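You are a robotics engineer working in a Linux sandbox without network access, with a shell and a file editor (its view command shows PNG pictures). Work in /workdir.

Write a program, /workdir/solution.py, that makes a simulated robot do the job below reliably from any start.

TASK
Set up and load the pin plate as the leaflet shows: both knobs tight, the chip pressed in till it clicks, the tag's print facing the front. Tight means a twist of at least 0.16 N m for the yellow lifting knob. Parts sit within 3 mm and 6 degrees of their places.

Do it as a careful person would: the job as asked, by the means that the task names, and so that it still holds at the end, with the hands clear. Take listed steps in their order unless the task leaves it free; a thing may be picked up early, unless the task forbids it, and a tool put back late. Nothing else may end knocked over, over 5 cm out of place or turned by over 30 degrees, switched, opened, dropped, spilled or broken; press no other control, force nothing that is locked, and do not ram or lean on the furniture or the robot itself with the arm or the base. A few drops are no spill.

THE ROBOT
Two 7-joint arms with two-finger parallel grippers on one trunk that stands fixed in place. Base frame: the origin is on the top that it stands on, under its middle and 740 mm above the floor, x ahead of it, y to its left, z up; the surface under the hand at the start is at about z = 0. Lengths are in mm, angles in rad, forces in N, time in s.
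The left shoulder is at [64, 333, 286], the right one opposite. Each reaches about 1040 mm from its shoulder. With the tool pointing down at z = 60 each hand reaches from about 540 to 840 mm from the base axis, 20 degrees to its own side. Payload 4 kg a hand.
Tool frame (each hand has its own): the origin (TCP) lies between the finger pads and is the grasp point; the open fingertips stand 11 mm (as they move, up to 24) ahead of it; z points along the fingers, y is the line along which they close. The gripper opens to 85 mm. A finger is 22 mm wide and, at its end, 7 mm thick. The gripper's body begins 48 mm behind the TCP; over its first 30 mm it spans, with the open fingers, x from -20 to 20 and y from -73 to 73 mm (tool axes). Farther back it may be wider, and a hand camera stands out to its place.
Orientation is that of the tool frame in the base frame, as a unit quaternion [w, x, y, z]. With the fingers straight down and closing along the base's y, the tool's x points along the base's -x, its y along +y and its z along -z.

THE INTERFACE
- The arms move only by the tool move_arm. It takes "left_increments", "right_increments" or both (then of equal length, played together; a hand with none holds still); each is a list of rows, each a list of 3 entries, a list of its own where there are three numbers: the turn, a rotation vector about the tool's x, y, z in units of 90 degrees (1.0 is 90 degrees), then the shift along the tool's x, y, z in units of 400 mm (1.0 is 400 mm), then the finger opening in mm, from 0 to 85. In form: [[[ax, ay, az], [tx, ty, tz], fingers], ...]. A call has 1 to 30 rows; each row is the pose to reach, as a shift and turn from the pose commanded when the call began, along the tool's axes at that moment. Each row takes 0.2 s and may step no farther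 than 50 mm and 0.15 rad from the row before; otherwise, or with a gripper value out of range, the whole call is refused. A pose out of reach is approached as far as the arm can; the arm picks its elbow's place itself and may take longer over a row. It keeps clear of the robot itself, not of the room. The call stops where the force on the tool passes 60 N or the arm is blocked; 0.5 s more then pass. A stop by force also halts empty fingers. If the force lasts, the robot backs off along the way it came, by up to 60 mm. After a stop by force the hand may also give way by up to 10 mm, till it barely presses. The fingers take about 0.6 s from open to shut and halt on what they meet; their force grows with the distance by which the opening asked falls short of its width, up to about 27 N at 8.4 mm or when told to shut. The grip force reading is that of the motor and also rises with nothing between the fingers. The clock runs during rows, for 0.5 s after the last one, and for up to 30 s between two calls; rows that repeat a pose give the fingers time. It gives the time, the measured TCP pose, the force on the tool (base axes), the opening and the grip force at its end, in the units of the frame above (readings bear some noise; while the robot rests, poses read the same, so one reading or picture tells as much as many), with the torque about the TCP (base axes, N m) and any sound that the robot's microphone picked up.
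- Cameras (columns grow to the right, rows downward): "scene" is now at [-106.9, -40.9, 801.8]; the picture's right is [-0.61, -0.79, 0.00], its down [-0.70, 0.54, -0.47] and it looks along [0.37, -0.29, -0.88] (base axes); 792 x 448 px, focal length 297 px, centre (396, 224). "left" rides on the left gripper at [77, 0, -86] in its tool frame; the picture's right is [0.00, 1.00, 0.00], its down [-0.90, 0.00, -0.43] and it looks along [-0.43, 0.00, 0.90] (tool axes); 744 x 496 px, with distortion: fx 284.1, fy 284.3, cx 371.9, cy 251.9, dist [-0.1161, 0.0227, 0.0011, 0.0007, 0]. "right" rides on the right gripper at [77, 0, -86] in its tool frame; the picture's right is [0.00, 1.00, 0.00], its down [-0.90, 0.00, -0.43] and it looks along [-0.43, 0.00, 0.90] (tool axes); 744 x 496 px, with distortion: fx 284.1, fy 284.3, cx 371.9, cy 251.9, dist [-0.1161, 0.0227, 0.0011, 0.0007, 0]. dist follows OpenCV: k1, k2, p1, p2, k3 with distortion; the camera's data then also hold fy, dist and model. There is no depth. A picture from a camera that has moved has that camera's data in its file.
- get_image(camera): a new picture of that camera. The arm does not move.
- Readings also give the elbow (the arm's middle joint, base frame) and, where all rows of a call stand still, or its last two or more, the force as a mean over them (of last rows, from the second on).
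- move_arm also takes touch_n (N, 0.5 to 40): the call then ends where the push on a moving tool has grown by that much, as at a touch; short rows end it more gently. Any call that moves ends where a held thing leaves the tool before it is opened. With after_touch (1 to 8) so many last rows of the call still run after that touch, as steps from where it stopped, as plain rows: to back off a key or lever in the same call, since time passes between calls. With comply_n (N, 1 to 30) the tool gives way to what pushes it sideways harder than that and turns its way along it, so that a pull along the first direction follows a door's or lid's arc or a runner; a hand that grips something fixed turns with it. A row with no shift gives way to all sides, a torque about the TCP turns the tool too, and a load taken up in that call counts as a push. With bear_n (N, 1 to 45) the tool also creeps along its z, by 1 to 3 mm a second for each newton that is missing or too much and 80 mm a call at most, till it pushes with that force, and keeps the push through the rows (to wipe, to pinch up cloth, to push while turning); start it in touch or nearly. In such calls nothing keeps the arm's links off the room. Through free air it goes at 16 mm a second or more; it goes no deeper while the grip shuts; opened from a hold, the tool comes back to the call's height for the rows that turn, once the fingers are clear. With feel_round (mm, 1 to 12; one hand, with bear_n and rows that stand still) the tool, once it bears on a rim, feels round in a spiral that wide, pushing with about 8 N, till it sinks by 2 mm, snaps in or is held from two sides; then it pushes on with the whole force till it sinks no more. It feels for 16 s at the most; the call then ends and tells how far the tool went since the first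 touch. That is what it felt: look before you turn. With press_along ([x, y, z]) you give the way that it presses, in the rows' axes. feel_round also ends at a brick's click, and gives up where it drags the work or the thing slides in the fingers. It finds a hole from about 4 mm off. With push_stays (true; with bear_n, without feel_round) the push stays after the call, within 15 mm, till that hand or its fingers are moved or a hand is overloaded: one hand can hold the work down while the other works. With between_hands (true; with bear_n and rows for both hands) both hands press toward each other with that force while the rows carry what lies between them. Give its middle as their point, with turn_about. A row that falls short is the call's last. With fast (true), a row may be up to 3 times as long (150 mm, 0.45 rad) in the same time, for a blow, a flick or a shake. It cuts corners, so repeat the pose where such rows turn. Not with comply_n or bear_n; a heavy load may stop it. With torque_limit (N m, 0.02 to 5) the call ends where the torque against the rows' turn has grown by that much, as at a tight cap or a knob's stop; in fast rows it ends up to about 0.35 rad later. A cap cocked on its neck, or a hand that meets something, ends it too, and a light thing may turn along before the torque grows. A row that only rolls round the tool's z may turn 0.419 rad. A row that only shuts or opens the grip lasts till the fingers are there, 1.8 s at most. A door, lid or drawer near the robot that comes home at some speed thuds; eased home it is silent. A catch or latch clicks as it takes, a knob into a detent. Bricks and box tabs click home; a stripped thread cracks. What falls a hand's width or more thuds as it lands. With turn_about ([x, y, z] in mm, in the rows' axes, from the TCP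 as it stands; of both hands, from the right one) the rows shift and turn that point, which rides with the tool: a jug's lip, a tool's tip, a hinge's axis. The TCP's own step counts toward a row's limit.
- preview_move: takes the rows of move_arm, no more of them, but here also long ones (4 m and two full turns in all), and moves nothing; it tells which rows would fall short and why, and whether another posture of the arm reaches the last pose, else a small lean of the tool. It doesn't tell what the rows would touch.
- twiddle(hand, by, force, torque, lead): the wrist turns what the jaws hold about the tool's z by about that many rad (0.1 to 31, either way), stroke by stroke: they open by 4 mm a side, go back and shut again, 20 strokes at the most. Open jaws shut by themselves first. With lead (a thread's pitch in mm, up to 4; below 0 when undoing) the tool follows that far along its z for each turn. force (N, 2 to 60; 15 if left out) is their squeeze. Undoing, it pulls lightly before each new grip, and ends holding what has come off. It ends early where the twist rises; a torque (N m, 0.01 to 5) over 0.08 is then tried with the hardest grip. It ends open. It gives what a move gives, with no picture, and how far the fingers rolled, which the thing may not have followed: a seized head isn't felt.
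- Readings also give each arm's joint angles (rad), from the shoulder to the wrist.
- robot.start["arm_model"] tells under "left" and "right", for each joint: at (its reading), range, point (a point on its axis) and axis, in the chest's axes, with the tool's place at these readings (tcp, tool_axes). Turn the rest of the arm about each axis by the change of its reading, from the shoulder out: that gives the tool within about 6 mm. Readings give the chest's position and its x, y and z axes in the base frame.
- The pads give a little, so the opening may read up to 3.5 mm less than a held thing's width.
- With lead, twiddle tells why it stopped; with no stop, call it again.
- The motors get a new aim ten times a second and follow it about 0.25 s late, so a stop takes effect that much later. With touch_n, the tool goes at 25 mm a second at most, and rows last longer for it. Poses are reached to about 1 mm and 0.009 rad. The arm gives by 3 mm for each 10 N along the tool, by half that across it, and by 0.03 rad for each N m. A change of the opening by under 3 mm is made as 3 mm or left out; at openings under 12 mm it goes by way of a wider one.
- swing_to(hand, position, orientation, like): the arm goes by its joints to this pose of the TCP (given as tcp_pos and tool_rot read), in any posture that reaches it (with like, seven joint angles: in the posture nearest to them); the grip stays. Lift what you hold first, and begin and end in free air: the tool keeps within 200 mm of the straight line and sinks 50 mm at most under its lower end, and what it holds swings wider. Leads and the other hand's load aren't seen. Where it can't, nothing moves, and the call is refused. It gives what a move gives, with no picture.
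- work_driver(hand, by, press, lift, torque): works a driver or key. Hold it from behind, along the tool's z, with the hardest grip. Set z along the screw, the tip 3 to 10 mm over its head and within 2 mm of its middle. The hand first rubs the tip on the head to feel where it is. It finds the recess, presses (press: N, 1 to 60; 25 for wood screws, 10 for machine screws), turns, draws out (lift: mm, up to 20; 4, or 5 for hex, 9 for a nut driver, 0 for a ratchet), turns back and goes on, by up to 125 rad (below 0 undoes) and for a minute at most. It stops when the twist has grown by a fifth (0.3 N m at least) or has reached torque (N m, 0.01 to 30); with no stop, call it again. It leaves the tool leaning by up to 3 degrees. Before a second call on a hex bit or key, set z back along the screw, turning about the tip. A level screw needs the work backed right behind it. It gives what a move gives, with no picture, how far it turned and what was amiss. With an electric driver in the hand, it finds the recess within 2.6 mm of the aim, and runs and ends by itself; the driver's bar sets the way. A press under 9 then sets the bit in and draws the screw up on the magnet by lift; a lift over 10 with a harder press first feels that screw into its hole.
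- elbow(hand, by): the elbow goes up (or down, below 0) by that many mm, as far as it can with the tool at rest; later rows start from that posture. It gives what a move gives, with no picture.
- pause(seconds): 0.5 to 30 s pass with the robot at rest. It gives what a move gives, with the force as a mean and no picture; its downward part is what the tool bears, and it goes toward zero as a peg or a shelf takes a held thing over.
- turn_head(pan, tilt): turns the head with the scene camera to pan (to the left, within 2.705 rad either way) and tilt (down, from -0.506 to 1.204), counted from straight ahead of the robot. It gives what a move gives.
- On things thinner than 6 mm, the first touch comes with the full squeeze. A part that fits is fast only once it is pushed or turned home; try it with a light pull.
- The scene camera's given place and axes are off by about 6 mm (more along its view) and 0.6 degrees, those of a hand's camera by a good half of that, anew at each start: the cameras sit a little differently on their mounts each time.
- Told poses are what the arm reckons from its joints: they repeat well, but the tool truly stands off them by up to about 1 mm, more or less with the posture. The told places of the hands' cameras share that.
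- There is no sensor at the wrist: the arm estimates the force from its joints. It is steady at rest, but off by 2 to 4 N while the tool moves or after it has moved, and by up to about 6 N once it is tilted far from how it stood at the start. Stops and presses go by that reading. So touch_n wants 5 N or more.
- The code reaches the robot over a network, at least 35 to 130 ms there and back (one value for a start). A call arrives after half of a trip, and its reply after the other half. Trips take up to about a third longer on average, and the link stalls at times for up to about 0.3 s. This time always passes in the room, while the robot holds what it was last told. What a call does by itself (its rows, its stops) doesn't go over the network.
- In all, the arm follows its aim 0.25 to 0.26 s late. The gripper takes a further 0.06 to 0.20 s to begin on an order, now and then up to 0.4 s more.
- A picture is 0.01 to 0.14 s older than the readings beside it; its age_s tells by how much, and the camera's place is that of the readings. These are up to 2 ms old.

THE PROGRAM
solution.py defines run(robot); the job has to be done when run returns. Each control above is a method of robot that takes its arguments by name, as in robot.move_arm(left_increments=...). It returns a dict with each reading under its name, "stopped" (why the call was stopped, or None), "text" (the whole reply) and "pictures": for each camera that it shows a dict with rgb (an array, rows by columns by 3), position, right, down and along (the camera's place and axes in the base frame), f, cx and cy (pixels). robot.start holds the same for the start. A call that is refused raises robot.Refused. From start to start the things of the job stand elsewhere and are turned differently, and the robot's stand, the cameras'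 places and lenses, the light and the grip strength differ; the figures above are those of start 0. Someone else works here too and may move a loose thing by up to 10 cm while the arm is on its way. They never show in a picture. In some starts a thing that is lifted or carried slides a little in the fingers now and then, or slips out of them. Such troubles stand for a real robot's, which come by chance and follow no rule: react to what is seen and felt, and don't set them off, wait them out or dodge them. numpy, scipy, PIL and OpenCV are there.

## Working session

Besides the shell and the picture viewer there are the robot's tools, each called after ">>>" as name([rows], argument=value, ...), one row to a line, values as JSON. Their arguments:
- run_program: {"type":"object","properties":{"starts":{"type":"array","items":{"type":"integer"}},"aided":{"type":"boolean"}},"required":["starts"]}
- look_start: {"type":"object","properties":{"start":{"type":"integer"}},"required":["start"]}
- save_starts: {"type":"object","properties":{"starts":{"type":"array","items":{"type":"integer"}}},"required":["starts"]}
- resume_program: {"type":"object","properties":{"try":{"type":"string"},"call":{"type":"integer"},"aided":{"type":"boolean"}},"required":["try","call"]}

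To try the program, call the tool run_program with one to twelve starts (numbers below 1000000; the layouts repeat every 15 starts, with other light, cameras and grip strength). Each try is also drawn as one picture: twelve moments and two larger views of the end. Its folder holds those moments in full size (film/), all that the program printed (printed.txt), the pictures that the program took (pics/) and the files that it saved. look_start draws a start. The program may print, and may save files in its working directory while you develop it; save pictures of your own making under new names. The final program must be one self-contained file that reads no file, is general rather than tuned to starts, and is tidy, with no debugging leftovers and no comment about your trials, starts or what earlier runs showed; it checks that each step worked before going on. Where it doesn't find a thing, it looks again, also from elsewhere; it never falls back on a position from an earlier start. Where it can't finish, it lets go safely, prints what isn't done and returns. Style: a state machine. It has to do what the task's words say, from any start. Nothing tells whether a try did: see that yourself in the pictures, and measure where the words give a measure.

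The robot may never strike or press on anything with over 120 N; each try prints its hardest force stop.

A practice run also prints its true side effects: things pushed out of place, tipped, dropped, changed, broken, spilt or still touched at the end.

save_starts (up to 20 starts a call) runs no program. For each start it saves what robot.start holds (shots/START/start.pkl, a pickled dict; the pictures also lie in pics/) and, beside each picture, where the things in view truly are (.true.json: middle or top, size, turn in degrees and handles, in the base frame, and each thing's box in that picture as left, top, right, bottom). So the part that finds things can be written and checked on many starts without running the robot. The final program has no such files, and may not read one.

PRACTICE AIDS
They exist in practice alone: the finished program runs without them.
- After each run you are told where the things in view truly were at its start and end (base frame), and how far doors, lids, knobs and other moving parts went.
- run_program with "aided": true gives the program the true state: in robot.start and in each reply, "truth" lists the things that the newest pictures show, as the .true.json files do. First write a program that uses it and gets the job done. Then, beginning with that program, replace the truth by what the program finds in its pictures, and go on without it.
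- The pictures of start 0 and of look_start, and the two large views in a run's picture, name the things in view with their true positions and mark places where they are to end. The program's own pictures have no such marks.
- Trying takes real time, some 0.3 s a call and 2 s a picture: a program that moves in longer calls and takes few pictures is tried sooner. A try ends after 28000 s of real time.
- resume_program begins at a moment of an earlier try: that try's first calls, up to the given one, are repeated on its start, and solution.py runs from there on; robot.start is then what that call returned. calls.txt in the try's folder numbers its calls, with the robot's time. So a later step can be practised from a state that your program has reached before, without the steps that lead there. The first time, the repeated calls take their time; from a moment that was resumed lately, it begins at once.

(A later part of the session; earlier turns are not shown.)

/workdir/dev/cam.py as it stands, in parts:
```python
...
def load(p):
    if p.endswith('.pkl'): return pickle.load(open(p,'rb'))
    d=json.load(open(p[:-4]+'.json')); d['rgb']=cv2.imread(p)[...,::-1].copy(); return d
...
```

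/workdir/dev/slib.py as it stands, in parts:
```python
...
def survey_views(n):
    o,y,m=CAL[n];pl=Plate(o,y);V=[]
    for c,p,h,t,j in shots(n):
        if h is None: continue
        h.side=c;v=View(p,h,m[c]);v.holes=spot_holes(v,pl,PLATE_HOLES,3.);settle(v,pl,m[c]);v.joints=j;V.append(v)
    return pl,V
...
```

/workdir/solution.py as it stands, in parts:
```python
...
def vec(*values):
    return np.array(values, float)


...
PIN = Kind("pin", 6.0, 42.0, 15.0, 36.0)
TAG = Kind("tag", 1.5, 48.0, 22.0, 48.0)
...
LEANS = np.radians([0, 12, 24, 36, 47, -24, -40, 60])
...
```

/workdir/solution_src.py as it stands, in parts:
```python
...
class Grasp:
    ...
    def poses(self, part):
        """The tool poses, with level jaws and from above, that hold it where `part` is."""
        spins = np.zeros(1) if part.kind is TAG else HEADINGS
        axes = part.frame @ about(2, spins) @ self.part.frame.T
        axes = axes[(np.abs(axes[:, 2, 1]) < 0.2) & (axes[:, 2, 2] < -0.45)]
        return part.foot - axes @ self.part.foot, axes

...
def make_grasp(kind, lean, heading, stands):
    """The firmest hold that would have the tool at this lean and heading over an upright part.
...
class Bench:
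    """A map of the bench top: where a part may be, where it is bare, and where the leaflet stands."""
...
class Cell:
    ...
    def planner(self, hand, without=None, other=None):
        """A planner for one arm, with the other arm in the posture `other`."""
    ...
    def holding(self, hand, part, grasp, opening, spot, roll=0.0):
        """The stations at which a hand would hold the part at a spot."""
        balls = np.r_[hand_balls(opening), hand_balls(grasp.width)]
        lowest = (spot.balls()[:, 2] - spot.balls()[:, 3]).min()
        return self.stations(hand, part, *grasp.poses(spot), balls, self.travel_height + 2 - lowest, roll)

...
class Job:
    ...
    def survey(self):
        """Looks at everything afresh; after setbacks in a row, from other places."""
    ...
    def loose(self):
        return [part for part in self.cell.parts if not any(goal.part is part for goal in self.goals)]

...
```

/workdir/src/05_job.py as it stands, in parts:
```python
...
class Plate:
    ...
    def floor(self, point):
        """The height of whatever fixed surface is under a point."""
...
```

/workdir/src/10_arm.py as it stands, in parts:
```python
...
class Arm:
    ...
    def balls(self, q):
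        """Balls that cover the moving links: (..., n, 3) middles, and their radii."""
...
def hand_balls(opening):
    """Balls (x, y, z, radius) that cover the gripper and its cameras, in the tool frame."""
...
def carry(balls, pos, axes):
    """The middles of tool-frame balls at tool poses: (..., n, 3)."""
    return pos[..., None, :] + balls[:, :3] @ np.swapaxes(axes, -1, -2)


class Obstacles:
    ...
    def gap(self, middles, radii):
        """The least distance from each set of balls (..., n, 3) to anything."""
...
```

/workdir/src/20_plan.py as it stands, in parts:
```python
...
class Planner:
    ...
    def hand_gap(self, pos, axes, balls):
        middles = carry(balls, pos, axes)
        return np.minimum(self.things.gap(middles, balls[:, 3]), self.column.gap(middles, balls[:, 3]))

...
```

```bash
cd /workdir && cat src/40_view.py src/42_plate.py src/44_parts.py src/46_bench.py
```

```text
# ------------------------------------------------------------------ vision

class View:
    """A picture with its camera. `told` is the camera's pose as the robot gives it."""

    def __init__(self, picture, hand, mount):
        self.side = hand.side
        self.rgb = np.asarray(picture["rgb"], np.float32)
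        self.focal = vec(picture["f"], picture.get("fy", picture["f"]))
        self.centre = vec(picture["cx"], picture["cy"])
        self.dist = np.array(picture.get("dist", np.zeros(5)), float)
        axes = np.array([picture["right"], picture["down"], picture["along"]], float).T
        self.told = np.array(picture["position"], float), Rotation.from_matrix(axes).as_matrix()
        self.correct(mount)
        self.free = np.zeros(self.rgb.shape[:2], np.uint8)
        self.free[2:-2, 2:-2] = 1
        self.holes = np.zeros((0, 3)), np.zeros((0, 2))
        balls = hand_balls(hand.opening)
        middles = carry(balls, hand.pos, hand.axes)
        for (u, v), radius, depth in zip(self.project(middles), balls[:, 3], (middles - self.origin) @ self.axes[:, 2]):
            if depth > 25 and abs(u) < 2000 and abs(v) < 2000:
                cv2.circle(self.free, (round(u), round(v)), round(self.focal[0] * (radius + 1) / depth), 0, -1)

    @cached_property
    def edges(self):
        """Each pixel's edge as a vector at twice the angle of its normal, of length 0 to 1."""
        tone = cv2.GaussianBlur(np.log(self.rgb + 25), (0, 0), 0.8)
        gx, gy = cv2.Sobel(tone, -1, 1, 0) / 8, cv2.Sobel(tone, -1, 0, 1) / 8
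        steep = np.sqrt((gx ** 2 + gy ** 2).sum(-1)) + 1e-6
        doubled = np.dstack([(gx ** 2 - gy ** 2).sum(-1), 2 * (gx * gy).sum(-1)])
        return doubled * (self.free / (steep * (steep + 0.06)))[..., None]

    @cached_property
    def tints(self):
        """How much redder, bluer and lighter than the bench's wood each pixel is, as logarithms."""
        r, g, b = np.moveaxis(np.log(cv2.GaussianBlur(self.rgb, (0, 0), 0.8) + 5), -1, 0)
        tints = np.dstack([r - g, b - g, g])
        values, shown = self.sample(grid(*WORK_AREA, 6.0, 0.0), tints)
        red, blue, light = np.moveaxis(values, -1, 0)
        wooden = shown & (red > 0.08) & (red - blue > 0.3) & (blue > -0.6) & (light > 4.2)
        return tints - (np.median(values[wooden], 0) if wooden.sum() > 50 else vec(0.2, -0.3, 5.0))

    def correct(self, error):
        """Places the camera by a shift and a turn in its own axes."""
        origin, axes = self.told
        self.origin, self.axes = origin + axes @ error[:3], axes @ turn(error[3:])

    def project(self, points):
        """Pixels of points; those behind the camera or far aside land outside the picture."""
        seen = (np.asarray(points) - self.origin) @ self.axes
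        depth = np.maximum(seen[..., 2], 1e-3)
        x, y = np.clip(seen[..., 0] / depth, -9, 9), np.clip(seen[..., 1] / depth, -9, 9)
        k1, k2, p1, p2, k3 = self.dist
        r2 = x * x + y * y
        near = np.minimum(r2, 4.5)
        scale = 1 + near * (k1 + near * (k2 + near * k3))
        bent = np.stack([x * scale + 2 * p1 * x * y + p2 * (r2 + 2 * x * x),
                         y * scale + 2 * p2 * x * y + p1 * (r2 + 2 * y * y)], -1)
        return bent * self.focal + self.centre

    def sample(self, points, image=None):
        """The picture's values at points (rows, columns, 3), and which of them it shows."""
        pixels = self.project(points).astype(np.float32)
        values = cv2.remap(self.rgb if image is None else image, pixels, None, cv2.INTER_LINEAR)
        return values, cv2.remap(self.free, pixels, None, cv2.INTER_NEAREST) > 0


def grid(low, high, step, z):
    """Points of a level grid; rows run along x and columns along y."""
    x, y = np.meshgrid(np.arange(low[0], high[0] + step / 2, step),
                       np.arange(low[1], high[1] + step / 2, step), indexing="ij")
    return np.stack([x, y, np.full_like(x, z, float)], -1)


def ring_kernel(inner, outer):
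    size = int(np.ceil(outer)) + 1
    r = np.hypot(*np.mgrid[-size:size + 1, -size:size + 1])
    kernel = (np.clip(outer - r + 0.5, 0, 1) - np.clip(inner - r + 0.5, 0, 1) * (inner > 0)).astype(np.float32)
    return kernel / kernel.sum()


def peaks(score, least, apart):
    """Rows and columns of the local maxima over `least`, the best first."""
    top = cv2.dilate(score, np.ones((2 * apart + 1,) * 2, np.uint8))
    found = np.argwhere((score >= top) & (score > least))
    return found[np.argsort(-score[tuple(found.T)])]


# ------------------------------------------- finding the plate by its holes

def hole_score(view, points, step):
    """How much each point of a level grid looks like the middle of a hole."""
    values, shown = view.sample(points)
    grey = values.mean(-1)
    inner = cv2.filter2D(grey, -1, ring_kernel((HOLE_RADIUS - 1.6) / step, HOLE_RADIUS / step))
    outer = cv2.filter2D(grey, -1, ring_kernel(HOLE_RADIUS / step, (HOLE_RADIUS + 1.6) / step))
    size = int(2 * (HOLE_RADIUS + 1.6) / step)
    return (outer - inner) / (outer + 10) * cv2.erode(shown.astype(np.uint8), np.ones((size, size), np.uint8))


def match_plate(view):
    """Searches a view for the plate's pattern of holes. Notes the holes that fit, and gives the plate or None."""
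    points = grid(*WORK_AREA, 1.0, PLATE_TOP)
    found = points[tuple(peaks(hole_score(view, points, 1.0), 0.15, 5)[:70].T)]
    spots, model = found[:, :2] @ (1, 1j), PLATE_HOLES[:, :2] @ (1, 1j)
    first, second = np.array(list(itertools.permutations(range(len(model)), 2))).T
    spans = model[second] - model[first]
    most, plate = 11, None
    for a, b in itertools.combinations(spots[:30], 2):
        alike = np.abs(np.abs(spans) - abs(b - a)) < 0.06 * abs(b - a)
        if abs(b - a) < 90 or not alike.any():
            continue
        spin = (b - a) / spans[alike]
        origin = a - spin * model[first[alike]]
        apart = np.abs((origin[:, None] + spin[:, None] * model)[..., None] - spots)
        fits = apart.min(-1) < 2.2
        best = fits.sum(-1).argmax()
        if fits[best].sum() > most:
            most = fits[best].sum()
            plate = Plate(vec(origin[best].real, origin[best].imag, 0), np.angle(spin[best]))
            view.holes = PLATE_HOLES[fits[best]], view.project(found[apart[best].argmin(-1)[fits[best]]])
    return plate


def spot_holes(view, plate, holes, search):
    """Those of the holes (x, y, z in the plate's frame) that the view shows, and their pixels."""
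    step, margin = 0.4, 16
    half = search + margin * step
    patch = grid((-half, -half), (half, half), step, 0.0)
    seen, pixels = [], []
    for hole in holes:
        middle = plate.at(hole[:2], hole[2])
        sight = view.origin - middle
        if sight[2] < 0.5 * norm(sight):
            continue
        score = hole_score(view, middle + patch, step)[margin:-margin, margin:-margin]
        i, j = np.unravel_index(score.argmax(), score.shape)
        if score[i, j] > 0.15 and 0 < i < len(score) - 1 and 0 < j < len(score) - 1:
            shift = vec(summit(score[i - 1:i + 2, j]), summit(score[i, j - 1:j + 2]), 0) * step
            seen.append(hole)
            pixels.append(view.project(middle + patch[i + margin, j + margin] + shift))
    return np.reshape(seen, (-1, 3)), np.reshape(pixels, (-1, 2))


def summit(three):
    """Where a parabola through three neighbouring values peaks."""
    return (three[0] - three[2]) / min(2 * (three[0] + three[2] - 2 * three[1]), -1e-9)


MOUNT_SPREAD = vec(3, 3, 5, 0.007, 0.007, 0.007)
POSTURE_SPREAD = vec(0.5, 0.5, 0.5, 0.001, 0.001, 0.001)
PIXEL_SPREAD = 0.2


def misfit(view, plate, error):
    view.correct(error)
    holes, pixels = view.holes
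    return (view.project(plate.at(holes[:, :2], holes[:, 2])) - pixels).ravel() / PIXEL_SPREAD


def calibrate(views, plate, mounts):
    """Fits the plate and each hand camera's place on its mount to the holes spotted in the views."""
    views = [view for view in views if len(view.holes[0]) >= 4]

    def unpack(x):
        return Plate(x[:3], x[3]), dict(zip(SIDES, x[4:16].reshape(2, 6) * MOUNT_SPREAD)), x[16:].reshape(-1, 6)

    def residuals(x):
        plate, mounts, postures = unpack(x)
        fits = [misfit(view, plate, mounts[view.side] + own * POSTURE_SPREAD) for view, own in zip(views, postures)]
        return np.concatenate([soften(np.concatenate(fits)), x[4:], [x[2] / 1.0]])

    guess = [plate.origin, [plate.yaw], *(mounts[side] / MOUNT_SPREAD for side in SIDES), np.zeros(6 * len(views))]
    return unpack(least_squares(residuals, np.concatenate(guess), x_scale="jac", max_nfev=40).x)[:2]


def soften(residuals):
    """Lets far-off residuals count for little in a least-squares fit."""
    return np.sign(residuals) * np.sqrt(4 * np.log1p(residuals ** 2 / 4))


def settle(view, plate, mount):
    """Places a view's camera by its mount and, where it shows enough holes, by those."""
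    own = np.zeros(6)
    if len(view.holes[0]) >= 4:
        own = least_squares(lambda x: np.r_[soften(misfit(view, plate, mount + x * POSTURE_SPREAD)), x], own).x
    view.correct(mount + own * POSTURE_SPREAD)


# ----------------------------------------- finding parts by their outlines

SEEN, CERTAIN = 0.33, 0.42
COLOURS = {
    PIN: lambda red, blue, light: light < -0.55,
    TAG: lambda red, blue, light: (red < -0.28) & (blue < 0.18),
    CHIP: lambda red, blue, light: (blue > 0.47) & (light > -0.9),
    KNOB: lambda red, blue, light: (blue < -0.3) & (blue < -0.5 - 1.8 * red),
    BRASS: lambda red, blue, light: (blue < -0.2) & (blue > -0.65 - 1.8 * red),
    ALUMINIUM: lambda red, blue, light: (red < -0.1) & (blue > 0.15) & (blue < 0.45) & (light > -0.6),
}


def outline(part, eye, plate):
    """The ends (n, 2, 3) of short pieces of the part's edges, as far as they are in sight from `eye`."""
    kind = part.kind
    if kind is TAG:
        corners = np.array(list(itertools.product((-kind.radius, kind.radius), (-TAG_WIDTH / 2, TAG_WIDTH / 2), (0, kind.length))))
        lines = [(a, b) for a, b in itertools.combinations(corners, 2) if (a != b).sum() == 1]
        chains = []
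    else:
        x, y, _ = (eye - part.foot) @ part.frame
        aside = np.arccos(min(kind.radius / max(np.hypot(x, y), 1e-6), 1))
        lines = [(r * out + z * UP, next_r * out + next_z * UP)
                 for out in level(np.arctan2(y, x) + vec(-aside, aside))
                 for (z, r), (next_z, next_r) in zip(kind.profile, kind.profile[1:]) if next_z > z]
        chains = [r * level(np.linspace(0, 2 * np.pi, 25)) + z * UP for z, r in kind.profile]
    chains += [np.linspace(a, b, int(norm(b - a) / 3) + 2) for a, b in lines]
    ends = part.foot + np.concatenate([np.stack([chain[:-1], chain[1:]], 1) for chain in chains]) @ part.frame.T
    middles = ends.mean(1)
    sight = middles + unit(eye - middles) * vec(1.5, 3, 5, 8, 12, 18, 25, 35)[:, None, None]
    return ends[~part.contains(sight, -0.35).any(0) & (middles[:, 2] > plate.floor(middles) - 2)]


def agreement(part, views, plate, motions=np.zeros((1, 6))):
    """How well (up to 1) the part's outline lies on edges in the views,
    after each small motion: a shift, and a turn about its middle."""
    total, weight = np.zeros(len(motions)), 30.0
    for view in views:
        u, v = view.project(part.middle)
        if not (0 < u < view.free.shape[1] and 0 < v < view.free.shape[0]):
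            continue
        ends = outline(part, view.origin, plate)
        if not len(ends):
            continue
        middles = ends.mean(1)
        pixels = view.project(middles)
        du, dv = (view.project(ends[:, 1]) - view.project(ends[:, 0])).T
        length = np.hypot(du, dv) + 1e-6
        flows = [*np.eye(3), *(np.cross(axis, middles - part.middle) for axis in np.eye(3))]
        slopes = np.stack([view.project(middles + 0.01 * flow) - pixels for flow in flows]) / 0.01
        edges = cv2.remap(view.edges, (pixels + np.tensordot(motions, slopes, 1)).astype(np.float32), None, cv2.INTER_LINEAR)
        total += edges[..., 0] @ ((dv ** 2 - du ** 2) / length) - edges[..., 1] @ (2 * du * dv / length)
        weight += length @ view.sample(middles[None])[1][0]
    return total / weight


def fit(part, views, plate, shifts, spin=np.zeros(3), passes=2):
    """Moves a part till its outline suits the views best: either way along each of the
    vectors `shifts`, and by the turn `spin`. Gives the part, and its agreement."""
    ways = np.array([(*shift, 0, 0, 0) for shift in shifts] + [(0, 0, 0, *spin)], float)
    step = min(1.3 * norm(view.origin - part.middle) / view.focal[0] for view in views)
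    for last in np.arange(passes) == 1:
        counts = np.ceil((norm(ways[:, :3]) + norm(ways[:, 3:]) * part.kind.length / 2) / step).astype(int)
        shares = itertools.product(*(np.arange(-count, count + 1) / max(count, 1) for count in counts))
        motions = np.array(list(shares)) @ ways
        scores = agreement(part, views, plate, motions)
        weights = np.maximum(scores - scores.max() + 0.08 * last + 1e-9, 0)
        part = part.moved(*np.average(motions, 0, weights).reshape(2, 3))
        ways, step = 2.5 * ways / np.maximum(counts, 2.5)[:, None], step / 2.5
    return part, scores.max()


def fit_resting(part, views, plate, reach, passes=2):
    """Fits a part that may slide and turn on the top that it rests on."""
    round_from_above = part.kind is not TAG and abs(part.axis[2]) > 0.9
    return fit(part, views, plate, reach * np.eye(3)[:2], UP * (0.0 if round_from_above else 0.13), passes)


def resting(kind, lying):
    """The ways that a part can rest on a flat top: the height of its middle, and its frames."""
    ends = (0.0, np.pi) if len(kind.profile) > 2 else (0.0,)
    headings = np.arange(0, np.pi, np.pi / 12) if lying or kind is TAG else (0.0,)
    frames = [about(2, heading) @ about(1, end - lying * np.pi / 2) for heading in headings for end in ends]
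    return kind.radius if lying else kind.length / 2, frames


def share(views, points, colour):
    """Of the views that show each point, the share in which it has a colour."""
    votes, count = 0.0, 0.0
    for view in views:
        tints, shown = view.sample(points, view.tints)
        votes, count = votes + shown * colour(*np.moveaxis(tints, -1, 0)), count + shown
    return (votes / np.maximum(count, 2)).astype(np.float32)


def seeds(kind, height, views, plate, bench):
    """Places where the middle of such a part may be at this height over the floor, the likeliest first."""
    points = bench.points + (plate.floor(bench.points) + height)[..., None] * UP
    votes = share(views, points + max(height - 5, 0) * UP, COLOURS[kind])
    core = cv2.blur(votes, (max(int(kind.radius / MAP_STEP), 2),) * 2)
    rank = core + cv2.GaussianBlur(votes, (0, 0), 6 / MAP_STEP) - 0.5 * cv2.GaussianBlur(votes, (0, 0), 30 / MAP_STEP)
    rank[(core < 0.55) | ~bench.open] = 0
    while rank.max() > 0:
        i, j = np.unravel_index(rank.argmax(), rank.shape)
        cv2.circle(rank, (int(j), int(i)), int(13 / MAP_STEP), 0, -1)
        yield points[i, j]


def overlap(a, b):
    return a.contains(b.balls()[:, :3], 0.5 * b.kind.radius).any()


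def best_pose(kind, spot, views, plate, postures):
    """The resting pose near a spot that suits the views best, and its agreement."""
    finds = []
    for height, frames in (resting(kind, lying) for lying in postures):
        middle = vec(*spot[:2], plate.floor(spot) + height)
        finds += [fit(Part(kind, middle - frame[:, 2] * kind.length / 2, frame), views, plate, 9 * np.eye(3)[:2], passes=1)
                  for frame in frames]
    return max(finds, key=lambda find: find[1])


def search(kind, count, views, plate, bench, known):
    """Up to `count` parts of a kind that rest on the bench, the plate or a rack, besides those known."""
    finds = []
    for lying, most in ((False, 400), (True, 100)):
        for seed in itertools.islice(seeds(kind, resting(kind, lying)[0], views, plate, bench), most):
            certain = [part for part, score in finds if score > CERTAIN]
            if len(certain) >= count:
                break
            if any(part.contains(seed, 4) for part in known + certain):
                continue
            part, score = best_pose(kind, seed, views, plate, [lying])
            if score > 0.75 * SEEN and not any(overlap(other, part) for other in known + certain):
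                finds.append(fit_resting(best_pose(kind, part.middle, views, plate, [False, True])[0], views, plate, 2))
    parts = []
    for part, score in sorted(finds, key=lambda find: -find[1]):
        if score > SEEN and len(parts) < count and not any(overlap(other, part) for other in known + parts):
            parts.append(part)
    return parts


def lettering(tag, views):
    """How plainly the tag's front shows a line of white print under its head; 0 if that face is out of sight."""
    y, z = np.meshgrid(np.arange(-15, 15.5), vec(29.5, 35, 38, 43.5))
    points = tag.foot + np.stack([np.full_like(y, TAG.radius), y, z], -1) @ tag.frame.T
    contrasts = []
    for view in views:
        tints, shown = view.sample(points, view.tints)
        green = COLOURS[TAG](*np.moveaxis(tints, -1, 0))
        if unit(view.origin - tag.middle) @ tag.frame[:, 0] > 0.2 and shown.all() and green[[0, -1]].mean() > 0.6:
            contrasts.append((tints[..., 0] + tints[..., 2]).mean(-1) @ vec(-0.5, 0.5, 0.5, -0.5))
    return np.mean(contrasts) if contrasts else 0.0


def read_tag(tag, views):
    """The tag with its frame set by its print, as far as the views show that."""
    turns = [about(2, a) @ about(0, b) for a in (0, np.pi) for b in np.arange(4) * np.pi / 2]
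    variants = [tag.moved(np.zeros(3), tag.frame @ turn_of(t)) for t in turns]
    scores = [lettering(variant, views) for variant in variants]
    if max(scores) > max(scores[0], 0.03) + 0.05:
        return variants[np.argmax(scores)]
    return variants[4] if tag.frame[2, 0] > 0.9 and scores[0] < 0.05 else tag


# ------------------------------------------------ the bench and the leaflet

MAP_STEP = 2.0
LEAFLET_LEAN, LEAFLET_LENGTH = np.radians(27), 320.0


def wooden(red, blue, light):
    return (np.abs(red) < 0.09) & (np.abs(blue) < 0.14) & (light > -0.8)


def leaflet_box(edge, yaw, half_width):
    """The leaflet as a box that leans back from the middle of its lower edge."""
    axes = about(2, yaw) @ about(1, -LEAFLET_LEAN)
    return edge + axes @ vec(-70, 0, LEAFLET_LENGTH / 2), (70, half_width, LEAFLET_LENGTH / 2), axes


class Bench:
    """A map of the bench top: where a part may be, where it is bare, and where the leaflet stands."""

    def __init__(self, views, plate, columns):
        self.points = grid(*WORK_AREA, MAP_STEP, plate.origin[2])
        wood = share(views, self.points, wooden)
        top = np.zeros(wood.shape, np.uint8)
        solid = cv2.erode((wood > 0.4).astype(np.uint8), np.ones((3, 3), np.uint8))
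        cv2.fillConvexPoly(top, cv2.convexHull(cv2.findNonZero(solid)), 1)
        self.open = top > 0
        for column in columns:
            self.open &= norm(self.points[..., :2] - column[:2]) > 48
        self.leaflet = self._find_leaflet(wood > 0.15)
        if self.leaflet:
            edge, yaw, half_width = self.leaflet
            local = (self.points - edge) @ about(2, yaw)
            self.open &= (local[..., 0] > 0) | (np.abs(local[..., 1]) > half_width)
        bare = np.pad((wood > 0.4) & self.open, 1).astype(np.uint8)
        self.room = MAP_STEP * cv2.distanceTransform(cv2.medianBlur(bare, 5) * np.pad(top, 1), cv2.DIST_L2, 5)[1:-1, 1:-1]

    def _find_leaflet(self, wood):
        """The longest straight border with wood before it and none behind: its middle, yaw and half length."""
        middle = self.points[0, wood.shape[1] // 2]
        best = 200.0, None
        for yaw in np.radians(np.arange(-20, 20.5, 0.5)):
            strip = middle + grid((0, -600), (220, 600), MAP_STEP, 0.0) @ about(2, yaw).T
            cells = np.moveaxis((strip[..., :2] - WORK_AREA[0]) / MAP_STEP, -1, 0)
            seen = map_coordinates(wood.astype(np.float32), cells, order=1, cval=1.0)
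            border = (seen[4:] - seen[:-4]) * (cells[0, :-4] > 0)
            row = border.sum(-1).argmax()
            if MAP_STEP * border[row].sum() > best[0]:
                runs, _ = label(cv2.blur(seen[max(row - 3, 0)][None], (5, 1))[0] < 0.5)
                along = strip[row + 2, runs == np.bincount(runs, border[row] * (runs > 0)).argmax()]
                best = MAP_STEP * border[row].sum(), (along.mean(0), yaw, norm(along[-1] - along[0]) / 2 + 8)
        return best[1]

    def bare_spots(self, parts):
        """Roomy places, well apart, to set a part down on."""
        room = self.room.copy()
        for part in parts:
            room = np.minimum(room, norm(self.points[..., :2] - part.middle[:2]) - part.kind.length / 2).astype(np.float32)
        spots = []
        while room.max() > 38:
            i, j = np.unravel_index(room.argmax(), room.shape)
            cv2.circle(room, (int(j), int(i)), int(70 / MAP_STEP), 0, -1)
            spots.append(self.points[i, j])
        return spots
```

```bash
cd /workdir && cat dev/build.sh dev/lib.py dev/slib.py dev/fake.py dev/t26.py dev/xlib.py; ls dev runs
```

```text
#!/bin/sh
# usage: dev/build.sh [extra files...]  -> solution.py
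cd /workdir && cat src/*.py "$@" > solution.py && python3 -m py_compile solution.py && rm -rf __pycache__ && wc -l solution.py
import glob,pickle,sys,time,types
exec(compile(''.join(open(f).read() for f in sorted(glob.glob('/workdir/src/*.py'))),'/workdir/solution_src.py','exec'))
open('/workdir/solution_src.py','w').write(''.join(open(f).read() for f in sorted(glob.glob('/workdir/src/*.py'))))
np.set_printoptions(precision=2,suppress=True,linewidth=200)
def shots(n):
    return pickle.load(open(glob.glob('/workdir/runs/00[78]_start%d/shots.pkl'%(n+15))[0],'rb'))
def save(f,im): cv2.imwrite('/workdir/pics/'+f,np.clip(im,0,255).astype(np.uint8)[...,::-1] if im.ndim==3 else np.clip(im,0,255).astype(np.uint8))
def tile(ims,cols):
    h=max(i.shape[0] for i in ims);w=max(i.shape[1] for i in ims)
    W=np.zeros((h*((len(ims)+cols-1)//cols),w*cols,3),np.float32)
    for k,i in enumerate(ims):
        if i.ndim==2: i=np.dstack([i]*3)
        W[k//cols*h:k//cols*h+i.shape[0],k%cols*w:k%cols*w+i.shape[1]]=i
    return W
exec(open('/workdir/dev/lib.py').read());exec(open('/workdir/dev/fake.py').read())
CAL=pickle.load(open('/workdir/dev/cal.pkl','rb'))
def survey_views(n):
    o,y,m=CAL[n];pl=Plate(o,y);V=[]
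    for c,p,h,t,j in shots(n):
        if h is None: continue
        h.side=c;v=View(p,h,m[c]);v.holes=spot_holes(v,pl,PLATE_HOLES,3.);settle(v,pl,m[c]);v.joints=j;V.append(v)
    return pl,V
def true_plate(n): return vec(200,{1:-440,8:-490,9:-490}.get(n,-390),0)
def in_plate(pl,n,p): return pl.at((p-true_plate(n))[:2],p[2])
def crop(v,p,r,size):
    u=v.project(p);d=norm(p-v.origin);s=r*v.focal[0]/d
    M=np.float32([[2*s/size,0,u[0]-s],[0,2*s/size,u[1]-s]])
    return cv2.warpAffine(v.rgb,M,(size,size),flags=cv2.INTER_CUBIC|cv2.WARP_INVERSE_MAP)
T=pickle.load(open('/workdir/dev/truth.pkl','rb'))
KN={'nest pin':PIN,'green order tag':TAG,'blue data chip':CHIP,'yellow lifting knob':KNOB,'brass billet':BRASS,'aluminium billet':ALUMINIUM}
def true_parts(L):
    P=[]
    for o in L:
        k=KN.get(o['name'])
        if not k: continue
        c=np.array(o['centre'])
        if o['tilt'] in(0,180): P.append(Part(k,c-UP*k.length/2))
        else:
            ry=np.round((c[1]+130)/520)*520-130 if abs(c[1]+686)>3 else -750
            f=about(2,np.sign(c[1]-ry)*np.pi/2)@about(1,np.pi/2);P.append(Part(k,c-f[:,2]*21,f))
    return P
def lean_of(ax): return np.degrees(np.arcsin(ax[2,0])),np.degrees(np.arctan2(ax[0,1],-ax[1,1]))
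def show(t):
    if t is None: return 'NONE'
    return '%s %s%s->%s%s %s c%.1f open%.0f pick(l%.0f h%.0f) place(l%.0f h%.0f) foot%s'%(t.part.kind.name,t.part.middle[:2].round(),'' if t.part.upright else 'L' if abs(t.part.axis[2])<.5 else 'U',t.goal.place.middle[:2].round(),'' if t.goal.step else ' RELAY'+('' if t.goal.place.upright else ' lying'),t.pick.hand.side,t.cost,t.opening,*lean_of(t.pick.axes),*lean_of(t.place.axes),t.grasp.part.foot)
# offline dry run of the planning over a layout
exec(open('/workdir/dev/slib.py').read())
def dry(n):
    st=pickle.load(open('/workdir/shots/%d/start.pkl'%n,'rb'))
    J=Job(types.SimpleNamespace(start=st));c=J.cell
    pl,V=survey_views(n);c.plate=pl;c.bench=Bench(V,pl,[vec(0,0,0),vec(60,-330,0)]);c.look_around=lambda s:V
    def setq(h,q):
        p,a=h.arm.forward(q);c.readings[h.side+'_joint angles']=q;c.readings[h.side+'_tcp_pos']=p[7]
    for h in c.hands.values(): setq(h,c.parking[h.side]);h.swing=(lambda q,h=h:(setq(h,q),vias.append(1)));h.grip=lambda o:0
    J.survey();print('layout',n,len(c.parts));flip=n in(0,12)
    while not all(g.done for g in J.goals):
        t0=time.time();vias=[];s=J.choose()
        if s==J.fetch:
            t=J.transfer;c.arrive(t.pick,t.opening);c.go(t.pick.hand,t.place.above,np.r_[hand_balls(t.grasp.width),t.grasp.part.balls()],t.part)
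            print('  ',show(t),'swings',len(vias),'%.1fs'%(time.time()-t0),flush=True)
            t.part.foot,t.part.frame=t.goal.entry.foot,t.goal.entry.frame
            if t.goal.step: t.goal.part=t.part;t.goal.done=not t.goal.proud
        else:
            g=J.goal
            if s==J.press: stn=c.upright_station(g.part,g.place.head+24*UP,0)
            else: stn=c.upright_station(g.part,vec(*g.place.foot[:2],54),42,STROKE)
            c.arrive(stn,42);print('     ',s.__name__,stn.hand.side,'c%.1f'%stn.cost,stn.above)
            if s==J.press and flip:
                flip=False;f=g.place.moved(np.zeros(3),vec(0,np.pi,0));g.part.foot,g.part.frame,g.part=f.foot,f.frame,None
            else: g.done=True;g.part.foot=g.place.foot
for n in map(int,sys.argv[1:]):
    try: dry(n)
    except Setback as e: print('SETBACK',e)

import pickle,time,types
LOG=open('log.txt','a');SHOTS=[]
def log(*a):
    print(*a,file=LOG,flush=True)
def brief(h,r,tag=''):
    t=r['text'];extra=[l for l in t.split('\n') if not l.startswith(('stopped','left_','right_','chest','head','clock','truth','left joints','right joints'))]
    log('  ',tag,'t%.1f'%r['clock'],'pos',h.pos,'F',h.force,'T',np.array(r[h.side+'_ft_torque']),'open',h.opening,'gf',r[h.side+'_gripper_force'],'stop',r['stopped'],' | '.join(extra)[:600],[k for k in r if not k.startswith(('left','right','chest','head','clock','truth','text','pictures','stopped'))])
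def snap(c,h,tag):
    r=h.call('get_image',camera=h.side);p=r['pictures'][h.side]
    v=View(p,h.side,h);v.correct(c.mounts[h.side])
    if c.plate:
        v.holes=spot_holes(v,c.plate,PLATE_HOLES,3.0);settle(v,c.plate,c.mounts[h.side])
    SHOTS.append((tag,h.side,p,types.SimpleNamespace(pos=h.pos,axes=h.axes,opening=h.opening),r.get('truth')))
    v.truth=r.get('truth');return v
def truth_near(v,p,d=30):
    t=v.truth or [];t=t['things'] if isinstance(t,dict) else t
    return [(o['name'],o['centre'],o['tilt'],o['yaw']) for o in t if norm(np.array(o['centre'])-p)<d]
def told(v,p):
    return v.reckoned[0]+v.reckoned[1]@v.axes.T@(p-v.origin)
def survey(c):
    V=[]
    c.park(c.hands['left'])
    for side,cam,heading,lean in[('right',(80,-660,400),180,5),('right',(250,-480,250),200,25),('right',(340,-400,330),350,0),('right',(330,-480,250),300,-10),('right',None,0,0),('left',(130,-110,380),180,5),('left',(230,-280,300),230,20),('left',(310,-260,330),330,5)]:
        h=c.hands[side]
        if cam is None: c.park(h);continue
        q=c.viewpoint(h,vec(*cam),np.radians(heading+vec(-10,0,10)),np.radians(lean));c.go(h,q,hand_balls(85));V.append(snap(c,h,'survey'))
    pl=[match_plate(v) for v in V];plate=pl[int(np.argmax([len(v.holes[0]) for v in V]))]
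    plate,c.mounts=calibrate(V,plate,c.mounts)
    for v in V: v.correct(c.mounts[v.side]);v.holes=spot_holes(v,plate,PLATE_HOLES,3.)
    c.plate,c.mounts=calibrate(V,plate,c.mounts);log(c.plate,c.mounts)
    pickle.dump((c.plate.origin,c.plate.yaw,c.mounts),open('cal.pkl','wb'))
def load_cal(c,path):
    o,y,c.mounts=pickle.load(open(path,'rb'));c.plate=Plate(o,y)
def pick(c,part,goal,sides=SIDES,leans=LEANS):
    t=c.plan(part,goal,sides,leans);log(part.kind.name,part.foot,goal.foot,show(t),t.grasp.part.foot);h=t.hand
    c.park(c.partner(h));h.grip(t.opening)
    c.go(h,t.pick.above,hand_balls(t.opening))
    v=snap(c,h,'prepick '+part.kind.name);bias=told(v,part.middle)-part.middle;log('   bias',bias,len(v.holes[0]))
    brief(h,h.move(t.pick.pos+bias+25*UP,t.pick.axes),'down1')
    v=snap(c,h,'near '+part.kind.name)
    brief(h,h.move(t.pick.pos+bias,t.pick.axes,touch_n=10),'down2');log('   err',h.pos-t.pick.pos-bias,np.degrees(turn_of(h.axes@t.pick.axes.T)))
    brief(h,h.grip(0),'grip')
    snap(c,h,'gripped '+part.kind.name)
    brief(h,h.move(h.pos+20*UP,step=8),'lift1')
    brief(h,h.move(t.pick.pos+t.pick.rise*UP),'lift2')
    v=snap(c,h,'lifted '+part.kind.name);log('   truth',truth_near(v,h.pos,45),'expected',t.grasp.carried(h.pos,h.axes).middle)
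    c.go(h,t.place.above,np.r_[hand_balls(h.opening),t.grasp.part.balls()],part)
    v=snap(c,h,'preplace '+part.kind.name);t.bias=told(v,goal.middle)-goal.middle;log('   bias',t.bias,len(v.holes[0]),'truth',truth_near(v,h.pos,45),'expected',t.grasp.carried(h.pos,h.axes).middle)
    return t
def release(c,t,part,goal):
    h=t.hand
    brief(h,h.grip(t.opening),'open')
    brief(h,h.move(h.pos+20*UP,step=10),'up');h.move(t.place.pos+t.place.rise*UP,t.place.axes)
    v=snap(c,h,'placed '+part.kind.name);log('   truth',truth_near(v,goal.middle),'goal',goal.middle)
    part.foot,part.frame=goal.foot,goal.frame
def nearest(c,kind,p): return min((q for q in c.parts if q.kind is kind),key=lambda q:norm(q.foot[:2]-p))
np.set_printoptions(precision=2,suppress=True,linewidth=250)
def layout_of(robot):
    t=robot.start['truth'];t=t['things'] if isinstance(t,dict) else t
    b=[o['centre'] for o in t if 'billet' in o['name']]
    return min(range(15),key=lambda n:sum(min(norm(np.array(x)-o['centre']) for o in T[n]) for x in b))
def setup(robot):
    c=Cell(robot);n=layout_of(robot);survey(c);c.parts=true_parts(T[n]);pl=c.plate
    for p in c.parts: p.foot=pl.at(p.foot[:2]-(200,{1:-440,8:-490,9:-490}.get(n,-390)),p.foot[2])
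    return c
def resumed(robot,run,n):
    st=pickle.load(open('/workdir/shots/%d/start.pkl'%n,'rb'))
    log('start keys',[k for k in robot.start])
    for k,v in st.items(): robot.start.setdefault(k,v)
    c=Cell(robot);load_cal(c,'/workdir/runs/%s/cal.pkl'%run);c.parts=true_parts(T[n]);return c
dev:
ba.pkl
base.py
build.sh
cal.pkl
cam.py
e1.py
e2.py
e3.py
e4.py
e5.py
fake.py
kin0.py
lg.sh
lib.py
mont.py
sh.py
slib.py
t1.py
t10.py
t11.py
t12.py
t13.py
t2.py
t20.py
t21.py
t22.py
t23.py
t24.py
t25.py
t26.py
t3.py
t4.py
t5.py
t6.py
t7.py
t8.py
t9.py
truth.pkl
v1.py
v2.py
v3.py
v4.py
x1.py
x2.py
x3.py
xlib.py

runs:
002_start0
003_start0
004_start0
005_start3
006_start2
007_start15
007_start16
007_start17
007_start18
007_start19
007_start20
007_start21
007_start22
008_start23
008_start24
008_start25
008_start26
008_start27
008_start28
008_start29
009_start0
010_start0
011_start15
011_start4
011_start6
012_start4
013_start4
014_start15
015_start15
```

View /workdir/start0/pics/000_scene.png

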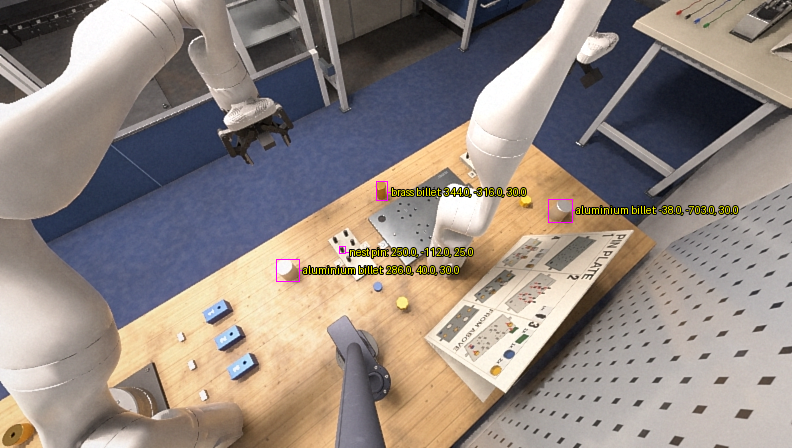

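```bash
cd /workdir && cat > dev/t27.py <<'EOF'
exec(open('/workdir/dev/slib.py').read())
n=int(sys.argv[1])
st=pickle.load(open('/workdir/shots/%d/start.pkl'%n,'rb'))
J=Job(types.SimpleNamespace(start=st));c=J.cell
pl,V=survey_views(n);c.plate=pl;c.bench=Bench(V,pl,[vec(0,0,0),vec(60,-330,0)]);c.look_around=lambda s:V
J.survey()
print(pl,c.bench.leaflet)
for g in J.goals:
    if g.step==1:
        p=[p for p in J.loose() if p.kind is PIN][0];p.foot,p.frame=g.place.foot,g.place.frame;g.part=p;g.done=True
tag=[p for p in c.parts if p.kind is TAG][0];goal=[g for g in J.goals if g.place.kind is TAG][0]
print(tag,goal)
stands=(tag,pl.floor(tag.middle)),(goal.entry,goal.ground)
for heading in (0,np.pi):
  for lean in LEANS:
    g=make_grasp(TAG,lean,heading,stands)
    if g is None: continue
    for h in c.hands.values():
        for play in (12,6):
            a=c.holding(h,tag,g,g.width+play,tag);b=c.holding(h,tag,g,g.width+play,goal.entry)
            pos,ax=g.poses(goal.entry);P=c.planner(h,tag);balls=np.r_[hand_balls(g.width+play),hand_balls(g.width)]
            print(round(np.degrees(heading)),np.degrees(lean),g.part.foot,h.side,play,len(a),len(b),'gap',P.hand_gap(pos,ax,balls),P.fixtures.gap(carry(balls,pos,ax),balls[:,3]))
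EOF
OPENBLAS_NUM_THREADS=1 python3 dev/t27.py 0
```

```text
Plate(origin=array([ 200.67, -390.68,   -0.35]), yaw=np.float64(-0.0009157722880353241)) (array([ -51.55, -360.73,   -0.35]), np.float64(0.11344640137963143), np.float64(218.0))
Part(kind=Kind(name='tag', profile=((0, 1.5), (48, 1.5)), body=(0, 48)), foot=array([ 170.44, -650.66,    2.65]), frame=array([[ 1.,  0.,  0.],
       [-0.,  1.,  0.],
       [ 0.,  0.,  1.]])) Goal(step=2, place=Part(kind=Kind(name='tag', profile=((0, 1.5), (48, 1.5)), body=(0, 48)), foot=array([ 132.56, -512.62,    6.65]), frame=array([[ 1.,  0.,  0.],
       [-0.,  1.,  0.],
       [ 0.,  0.,  1.]])), ground=np.float64(19.649151864110102), proud=0.0, part=None, done=False)
0 -56.25 [27.  0. 28.] right 12 0 0 gap [-4.86] [-8.78]
0 -56.25 [27.  0. 28.] right 6 0 0 gap [-2.72] [-8.78]
0 -56.25 [27.  0. 28.] left 12 0 0 gap [-4.86] [-8.78]
0 -56.25 [27.  0. 28.] left 6 0 0 gap [-2.72] [-8.78]
0 -45.0 [23.  0. 32.] right 12 10 0 gap [-6.01] [4.21]
0 -45.0 [23.  0. 32.] right 6 10 0 gap [-3.29] [4.21]
0 -45.0 [23.  0. 32.] left 12 0 0 gap [-6.01] [4.21]
0 -45.0 [23.  0. 32.] left 6 0 0 gap [-3.29] [4.21]
0 -33.75 [20.  0. 34.] right 12 11 0 gap [-5.69] [3.7]
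0 -33.75 [20.  0. 34.] right 6 11 0 gap [-2.71] [3.7]
0 -33.75 [20.  0. 34.] left 12 0 0 gap [-5.69] [3.7]
0 -33.75 [20.  0. 34.] left 6 0 0 gap [-2.71] [3.7]
0 -22.5 [16.  0. 36.] right 12 11 0 gap [-3.22] [3.42]
0 -22.5 [16.  0. 36.] right 6 11 0 gap [-0.77] [3.42]
0 -22.5 [16.  0. 36.] left 12 0 0 gap [-3.22] [3.42]
0 -22.5 [16.  0. 36.] left 6 0 0 gap [-0.77] [3.42]
0 -11.25 [ 7.  0. 38.] right 12 11 0 gap [-3.77] [3.13]
0 -11.25 [ 7.  0. 38.] right 6 11 0 gap [-1.32] [3.13]
0 -11.25 [ 7.  0. 38.] left 12 0 0 gap [-3.77] [3.13]
0 -11.25 [ 7.  0. 38.] left 6 0 0 gap [-1.32] [3.13]
0 0.0 [ 0.  0. 37.] right 12 12 0 gap [-2.69] [2.66]
0 0.0 [ 0.  0. 37.] right 6 12 0 gap [-0.58] [2.66]
0 0.0 [ 0.  0. 37.] left 12 0 0 gap [-2.69] [2.66]
0 0.0 [ 0.  0. 37.] left 6 0 0 gap [-0.58] [2.66]
0 11.25 [-7.  0. 38.] right 12 13 0 gap [-3.2] [3.13]
0 11.25 [-7.  0. 38.] right 6 13 0 gap [-1.15] [3.13]
0 11.25 [-7.  0. 38.] left 12 0 0 gap [-3.2] [3.13]
0 11.25 [-7.  0. 38.] left 6 0 0 gap [-1.15] [3.13]
0 22.5 [-16.   0.  36.] right 12 14 0 gap [-5.02] [3.42]
0 22.5 [-16.   0.  36.] right 6 14 0 gap [-2.62] [3.42]
0 22.5 [-16.   0.  36.] left 12 0 0 gap [-5.02] [3.42]
0 22.5 [-16.   0.  36.] left 6 0 0 gap [-2.62] [3.42]
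0 33.75 [-20.   0.  34.] right 12 10 0 gap [-3.59] [3.7]
0 33.75 [-20.   0.  34.] right 6 10 0 gap [-1.73] [3.7]
0 33.75 [-20.   0.  34.] left 12 0 0 gap [-3.59] [3.7]
0 33.75 [-20.   0.  34.] left 6 0 0 gap [-1.73] [3.7]
0 45.0 [-23.   0.  32.] right 12 9 0 gap [-1.09] [4.21]
0 45.0 [-23.   0.  32.] right 6 9 0 gap [0.09] [4.21]
0 45.0 [-23.   0.  32.] left 12 0 0 gap [-1.09] [4.21]
0 45.0 [-23.   0.  32.] left 6 0 0 gap [0.09] [4.21]
0 56.25 [-27.   0.  28.] right 12 7 0 gap [-0.11] [5.01]
0 56.25 [-27.   0.  28.] right 6 7 0 gap [0.78] [5.01]
0 56.25 [-27.   0.  28.] left 12 0 0 gap [-0.11] [5.01]
0 56.25 [-27.   0.  28.] left 6 0 0 gap [0.78] [5.01]
180 -56.25 [27.  0. 28.] right 12 0 0 gap [-0.11] [5.01]
180 -56.25 [27.  0. 28.] right 6 0 0 gap [0.78] [5.01]
180 -56.25 [27.  0. 28.] left 12 0 0 gap [-0.11] [5.01]
180 -56.25 [27.  0. 28.] left 6 0 0 gap [0.78] [5.01]
180 -45.0 [23.  0. 32.] right 12 9 0 gap [-1.09] [4.21]
180 -45.0 [23.  0. 32.] right 6 9 0 gap [0.09] [4.21]
180 -45.0 [23.  0. 32.] left 12 0 0 gap [-1.09] [4.21]
180 -45.0 [23.  0. 32.] left 6 0 0 gap [0.09] [4.21]
180 -33.75 [20.  0. 34.] right 12 10 0 gap [-3.59] [3.7]
180 -33.75 [20.  0. 34.] right 6 10 0 gap [-1.73] [3.7]
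180 -33.75 [20.  0. 34.] left 12 0 0 gap [-3.59] [3.7]
180 -33.75 [20.  0. 34.] left 6 0 0 gap [-1.73] [3.7]
180 -22.5 [16.  0. 36.] right 12 14 0 gap [-5.02] [3.42]
180 -22.5 [16.  0. 36.] right 6 14 0 gap [-2.62] [3.42]
180 -22.5 [16.  0. 36.] left 12 0 0 gap [-5.02] [3.42]
180 -22.5 [16.  0. 36.] left 6 0 0 gap [-2.62] [3.42]
180 -11.25 [ 7.  0. 38.] right 12 13 0 gap [-3.2] [3.13]
180 -11.25 [ 7.  0. 38.] right 6 13 0 gap [-1.15] [3.13]
180 -11.25 [ 7.  0. 38.] left 12 0 0 gap [-3.2] [3.13]
180 -11.25 [ 7.  0. 38.] left 6 0 0 gap [-1.15] [3.13]
180 0.0 [ 0.  0. 37.] right 12 12 0 gap [-2.69] [2.66]
180 0.0 [ 0.  0. 37.] right 6 12 0 gap [-0.58] [2.66]
180 0.0 [ 0.  0. 37.] left 12 0 0 gap [-2.69] [2.66]
180 0.0 [ 0.  0. 37.] left 6 0 0 gap [-0.58] [2.66]
180 11.25 [-7.  0. 38.] right 12 11 0 gap [-3.77] [3.13]
180 11.25 [-7.  0. 38.] right 6 11 0 gap [-1.32] [3.13]
180 11.25 [-7.  0. 38.] left 12 0 0 gap [-3.77] [3.13]
180 11.25 [-7.  0. 38.] left 6 0 0 gap [-1.32] [3.13]
180 22.5 [-16.   0.  36.] right 12 11 0 gap [-3.22] [3.42]
180 22.5 [-16.   0.  36.] right 6 11 0 gap [-0.77] [3.42]
180 22.5 [-16.   0.  36.] left 12 0 0 gap [-3.22] [3.42]
180 22.5 [-16.   0.  36.] left 6 0 0 gap [-0.77] [3.42]
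180 33.75 [-20.   0.  34.] right 12 11 0 gap [-5.69] [3.7]
180 33.75 [-20.   0.  34.] right 6 11 0 gap [-2.71] [3.7]
180 33.75 [-20.   0.  34.] left 12 0 0 gap [-5.69] [3.7]
180 33.75 [-20.   0.  34.] left 6 0 0 gap [-2.71] [3.7]
180 45.0 [-23.   0.  32.] right 12 10 0 gap [-6.01] [4.21]
180 45.0 [-23.   0.  32.] right 6 10 0 gap [-3.29] [4.21]
180 45.0 [-23.   0.  32.] left 12 0 0 gap [-6.01] [4.21]
180 45.0 [-23.   0.  32.] left 6 0 0 gap [-3.29] [4.21]
180 56.25 [-27.   0.  28.] right 12 11 0 gap [-4.86] [5.01]
180 56.25 [-27.   0.  28.] right 6 11 0 gap [-2.72] [5.01]
180 56.25 [-27.   0.  28.] left 12 0 0 gap [-4.86] [5.01]
180 56.25 [-27.   0.  28.] left 6 0 0 gap [-2.72] [5.01]
```

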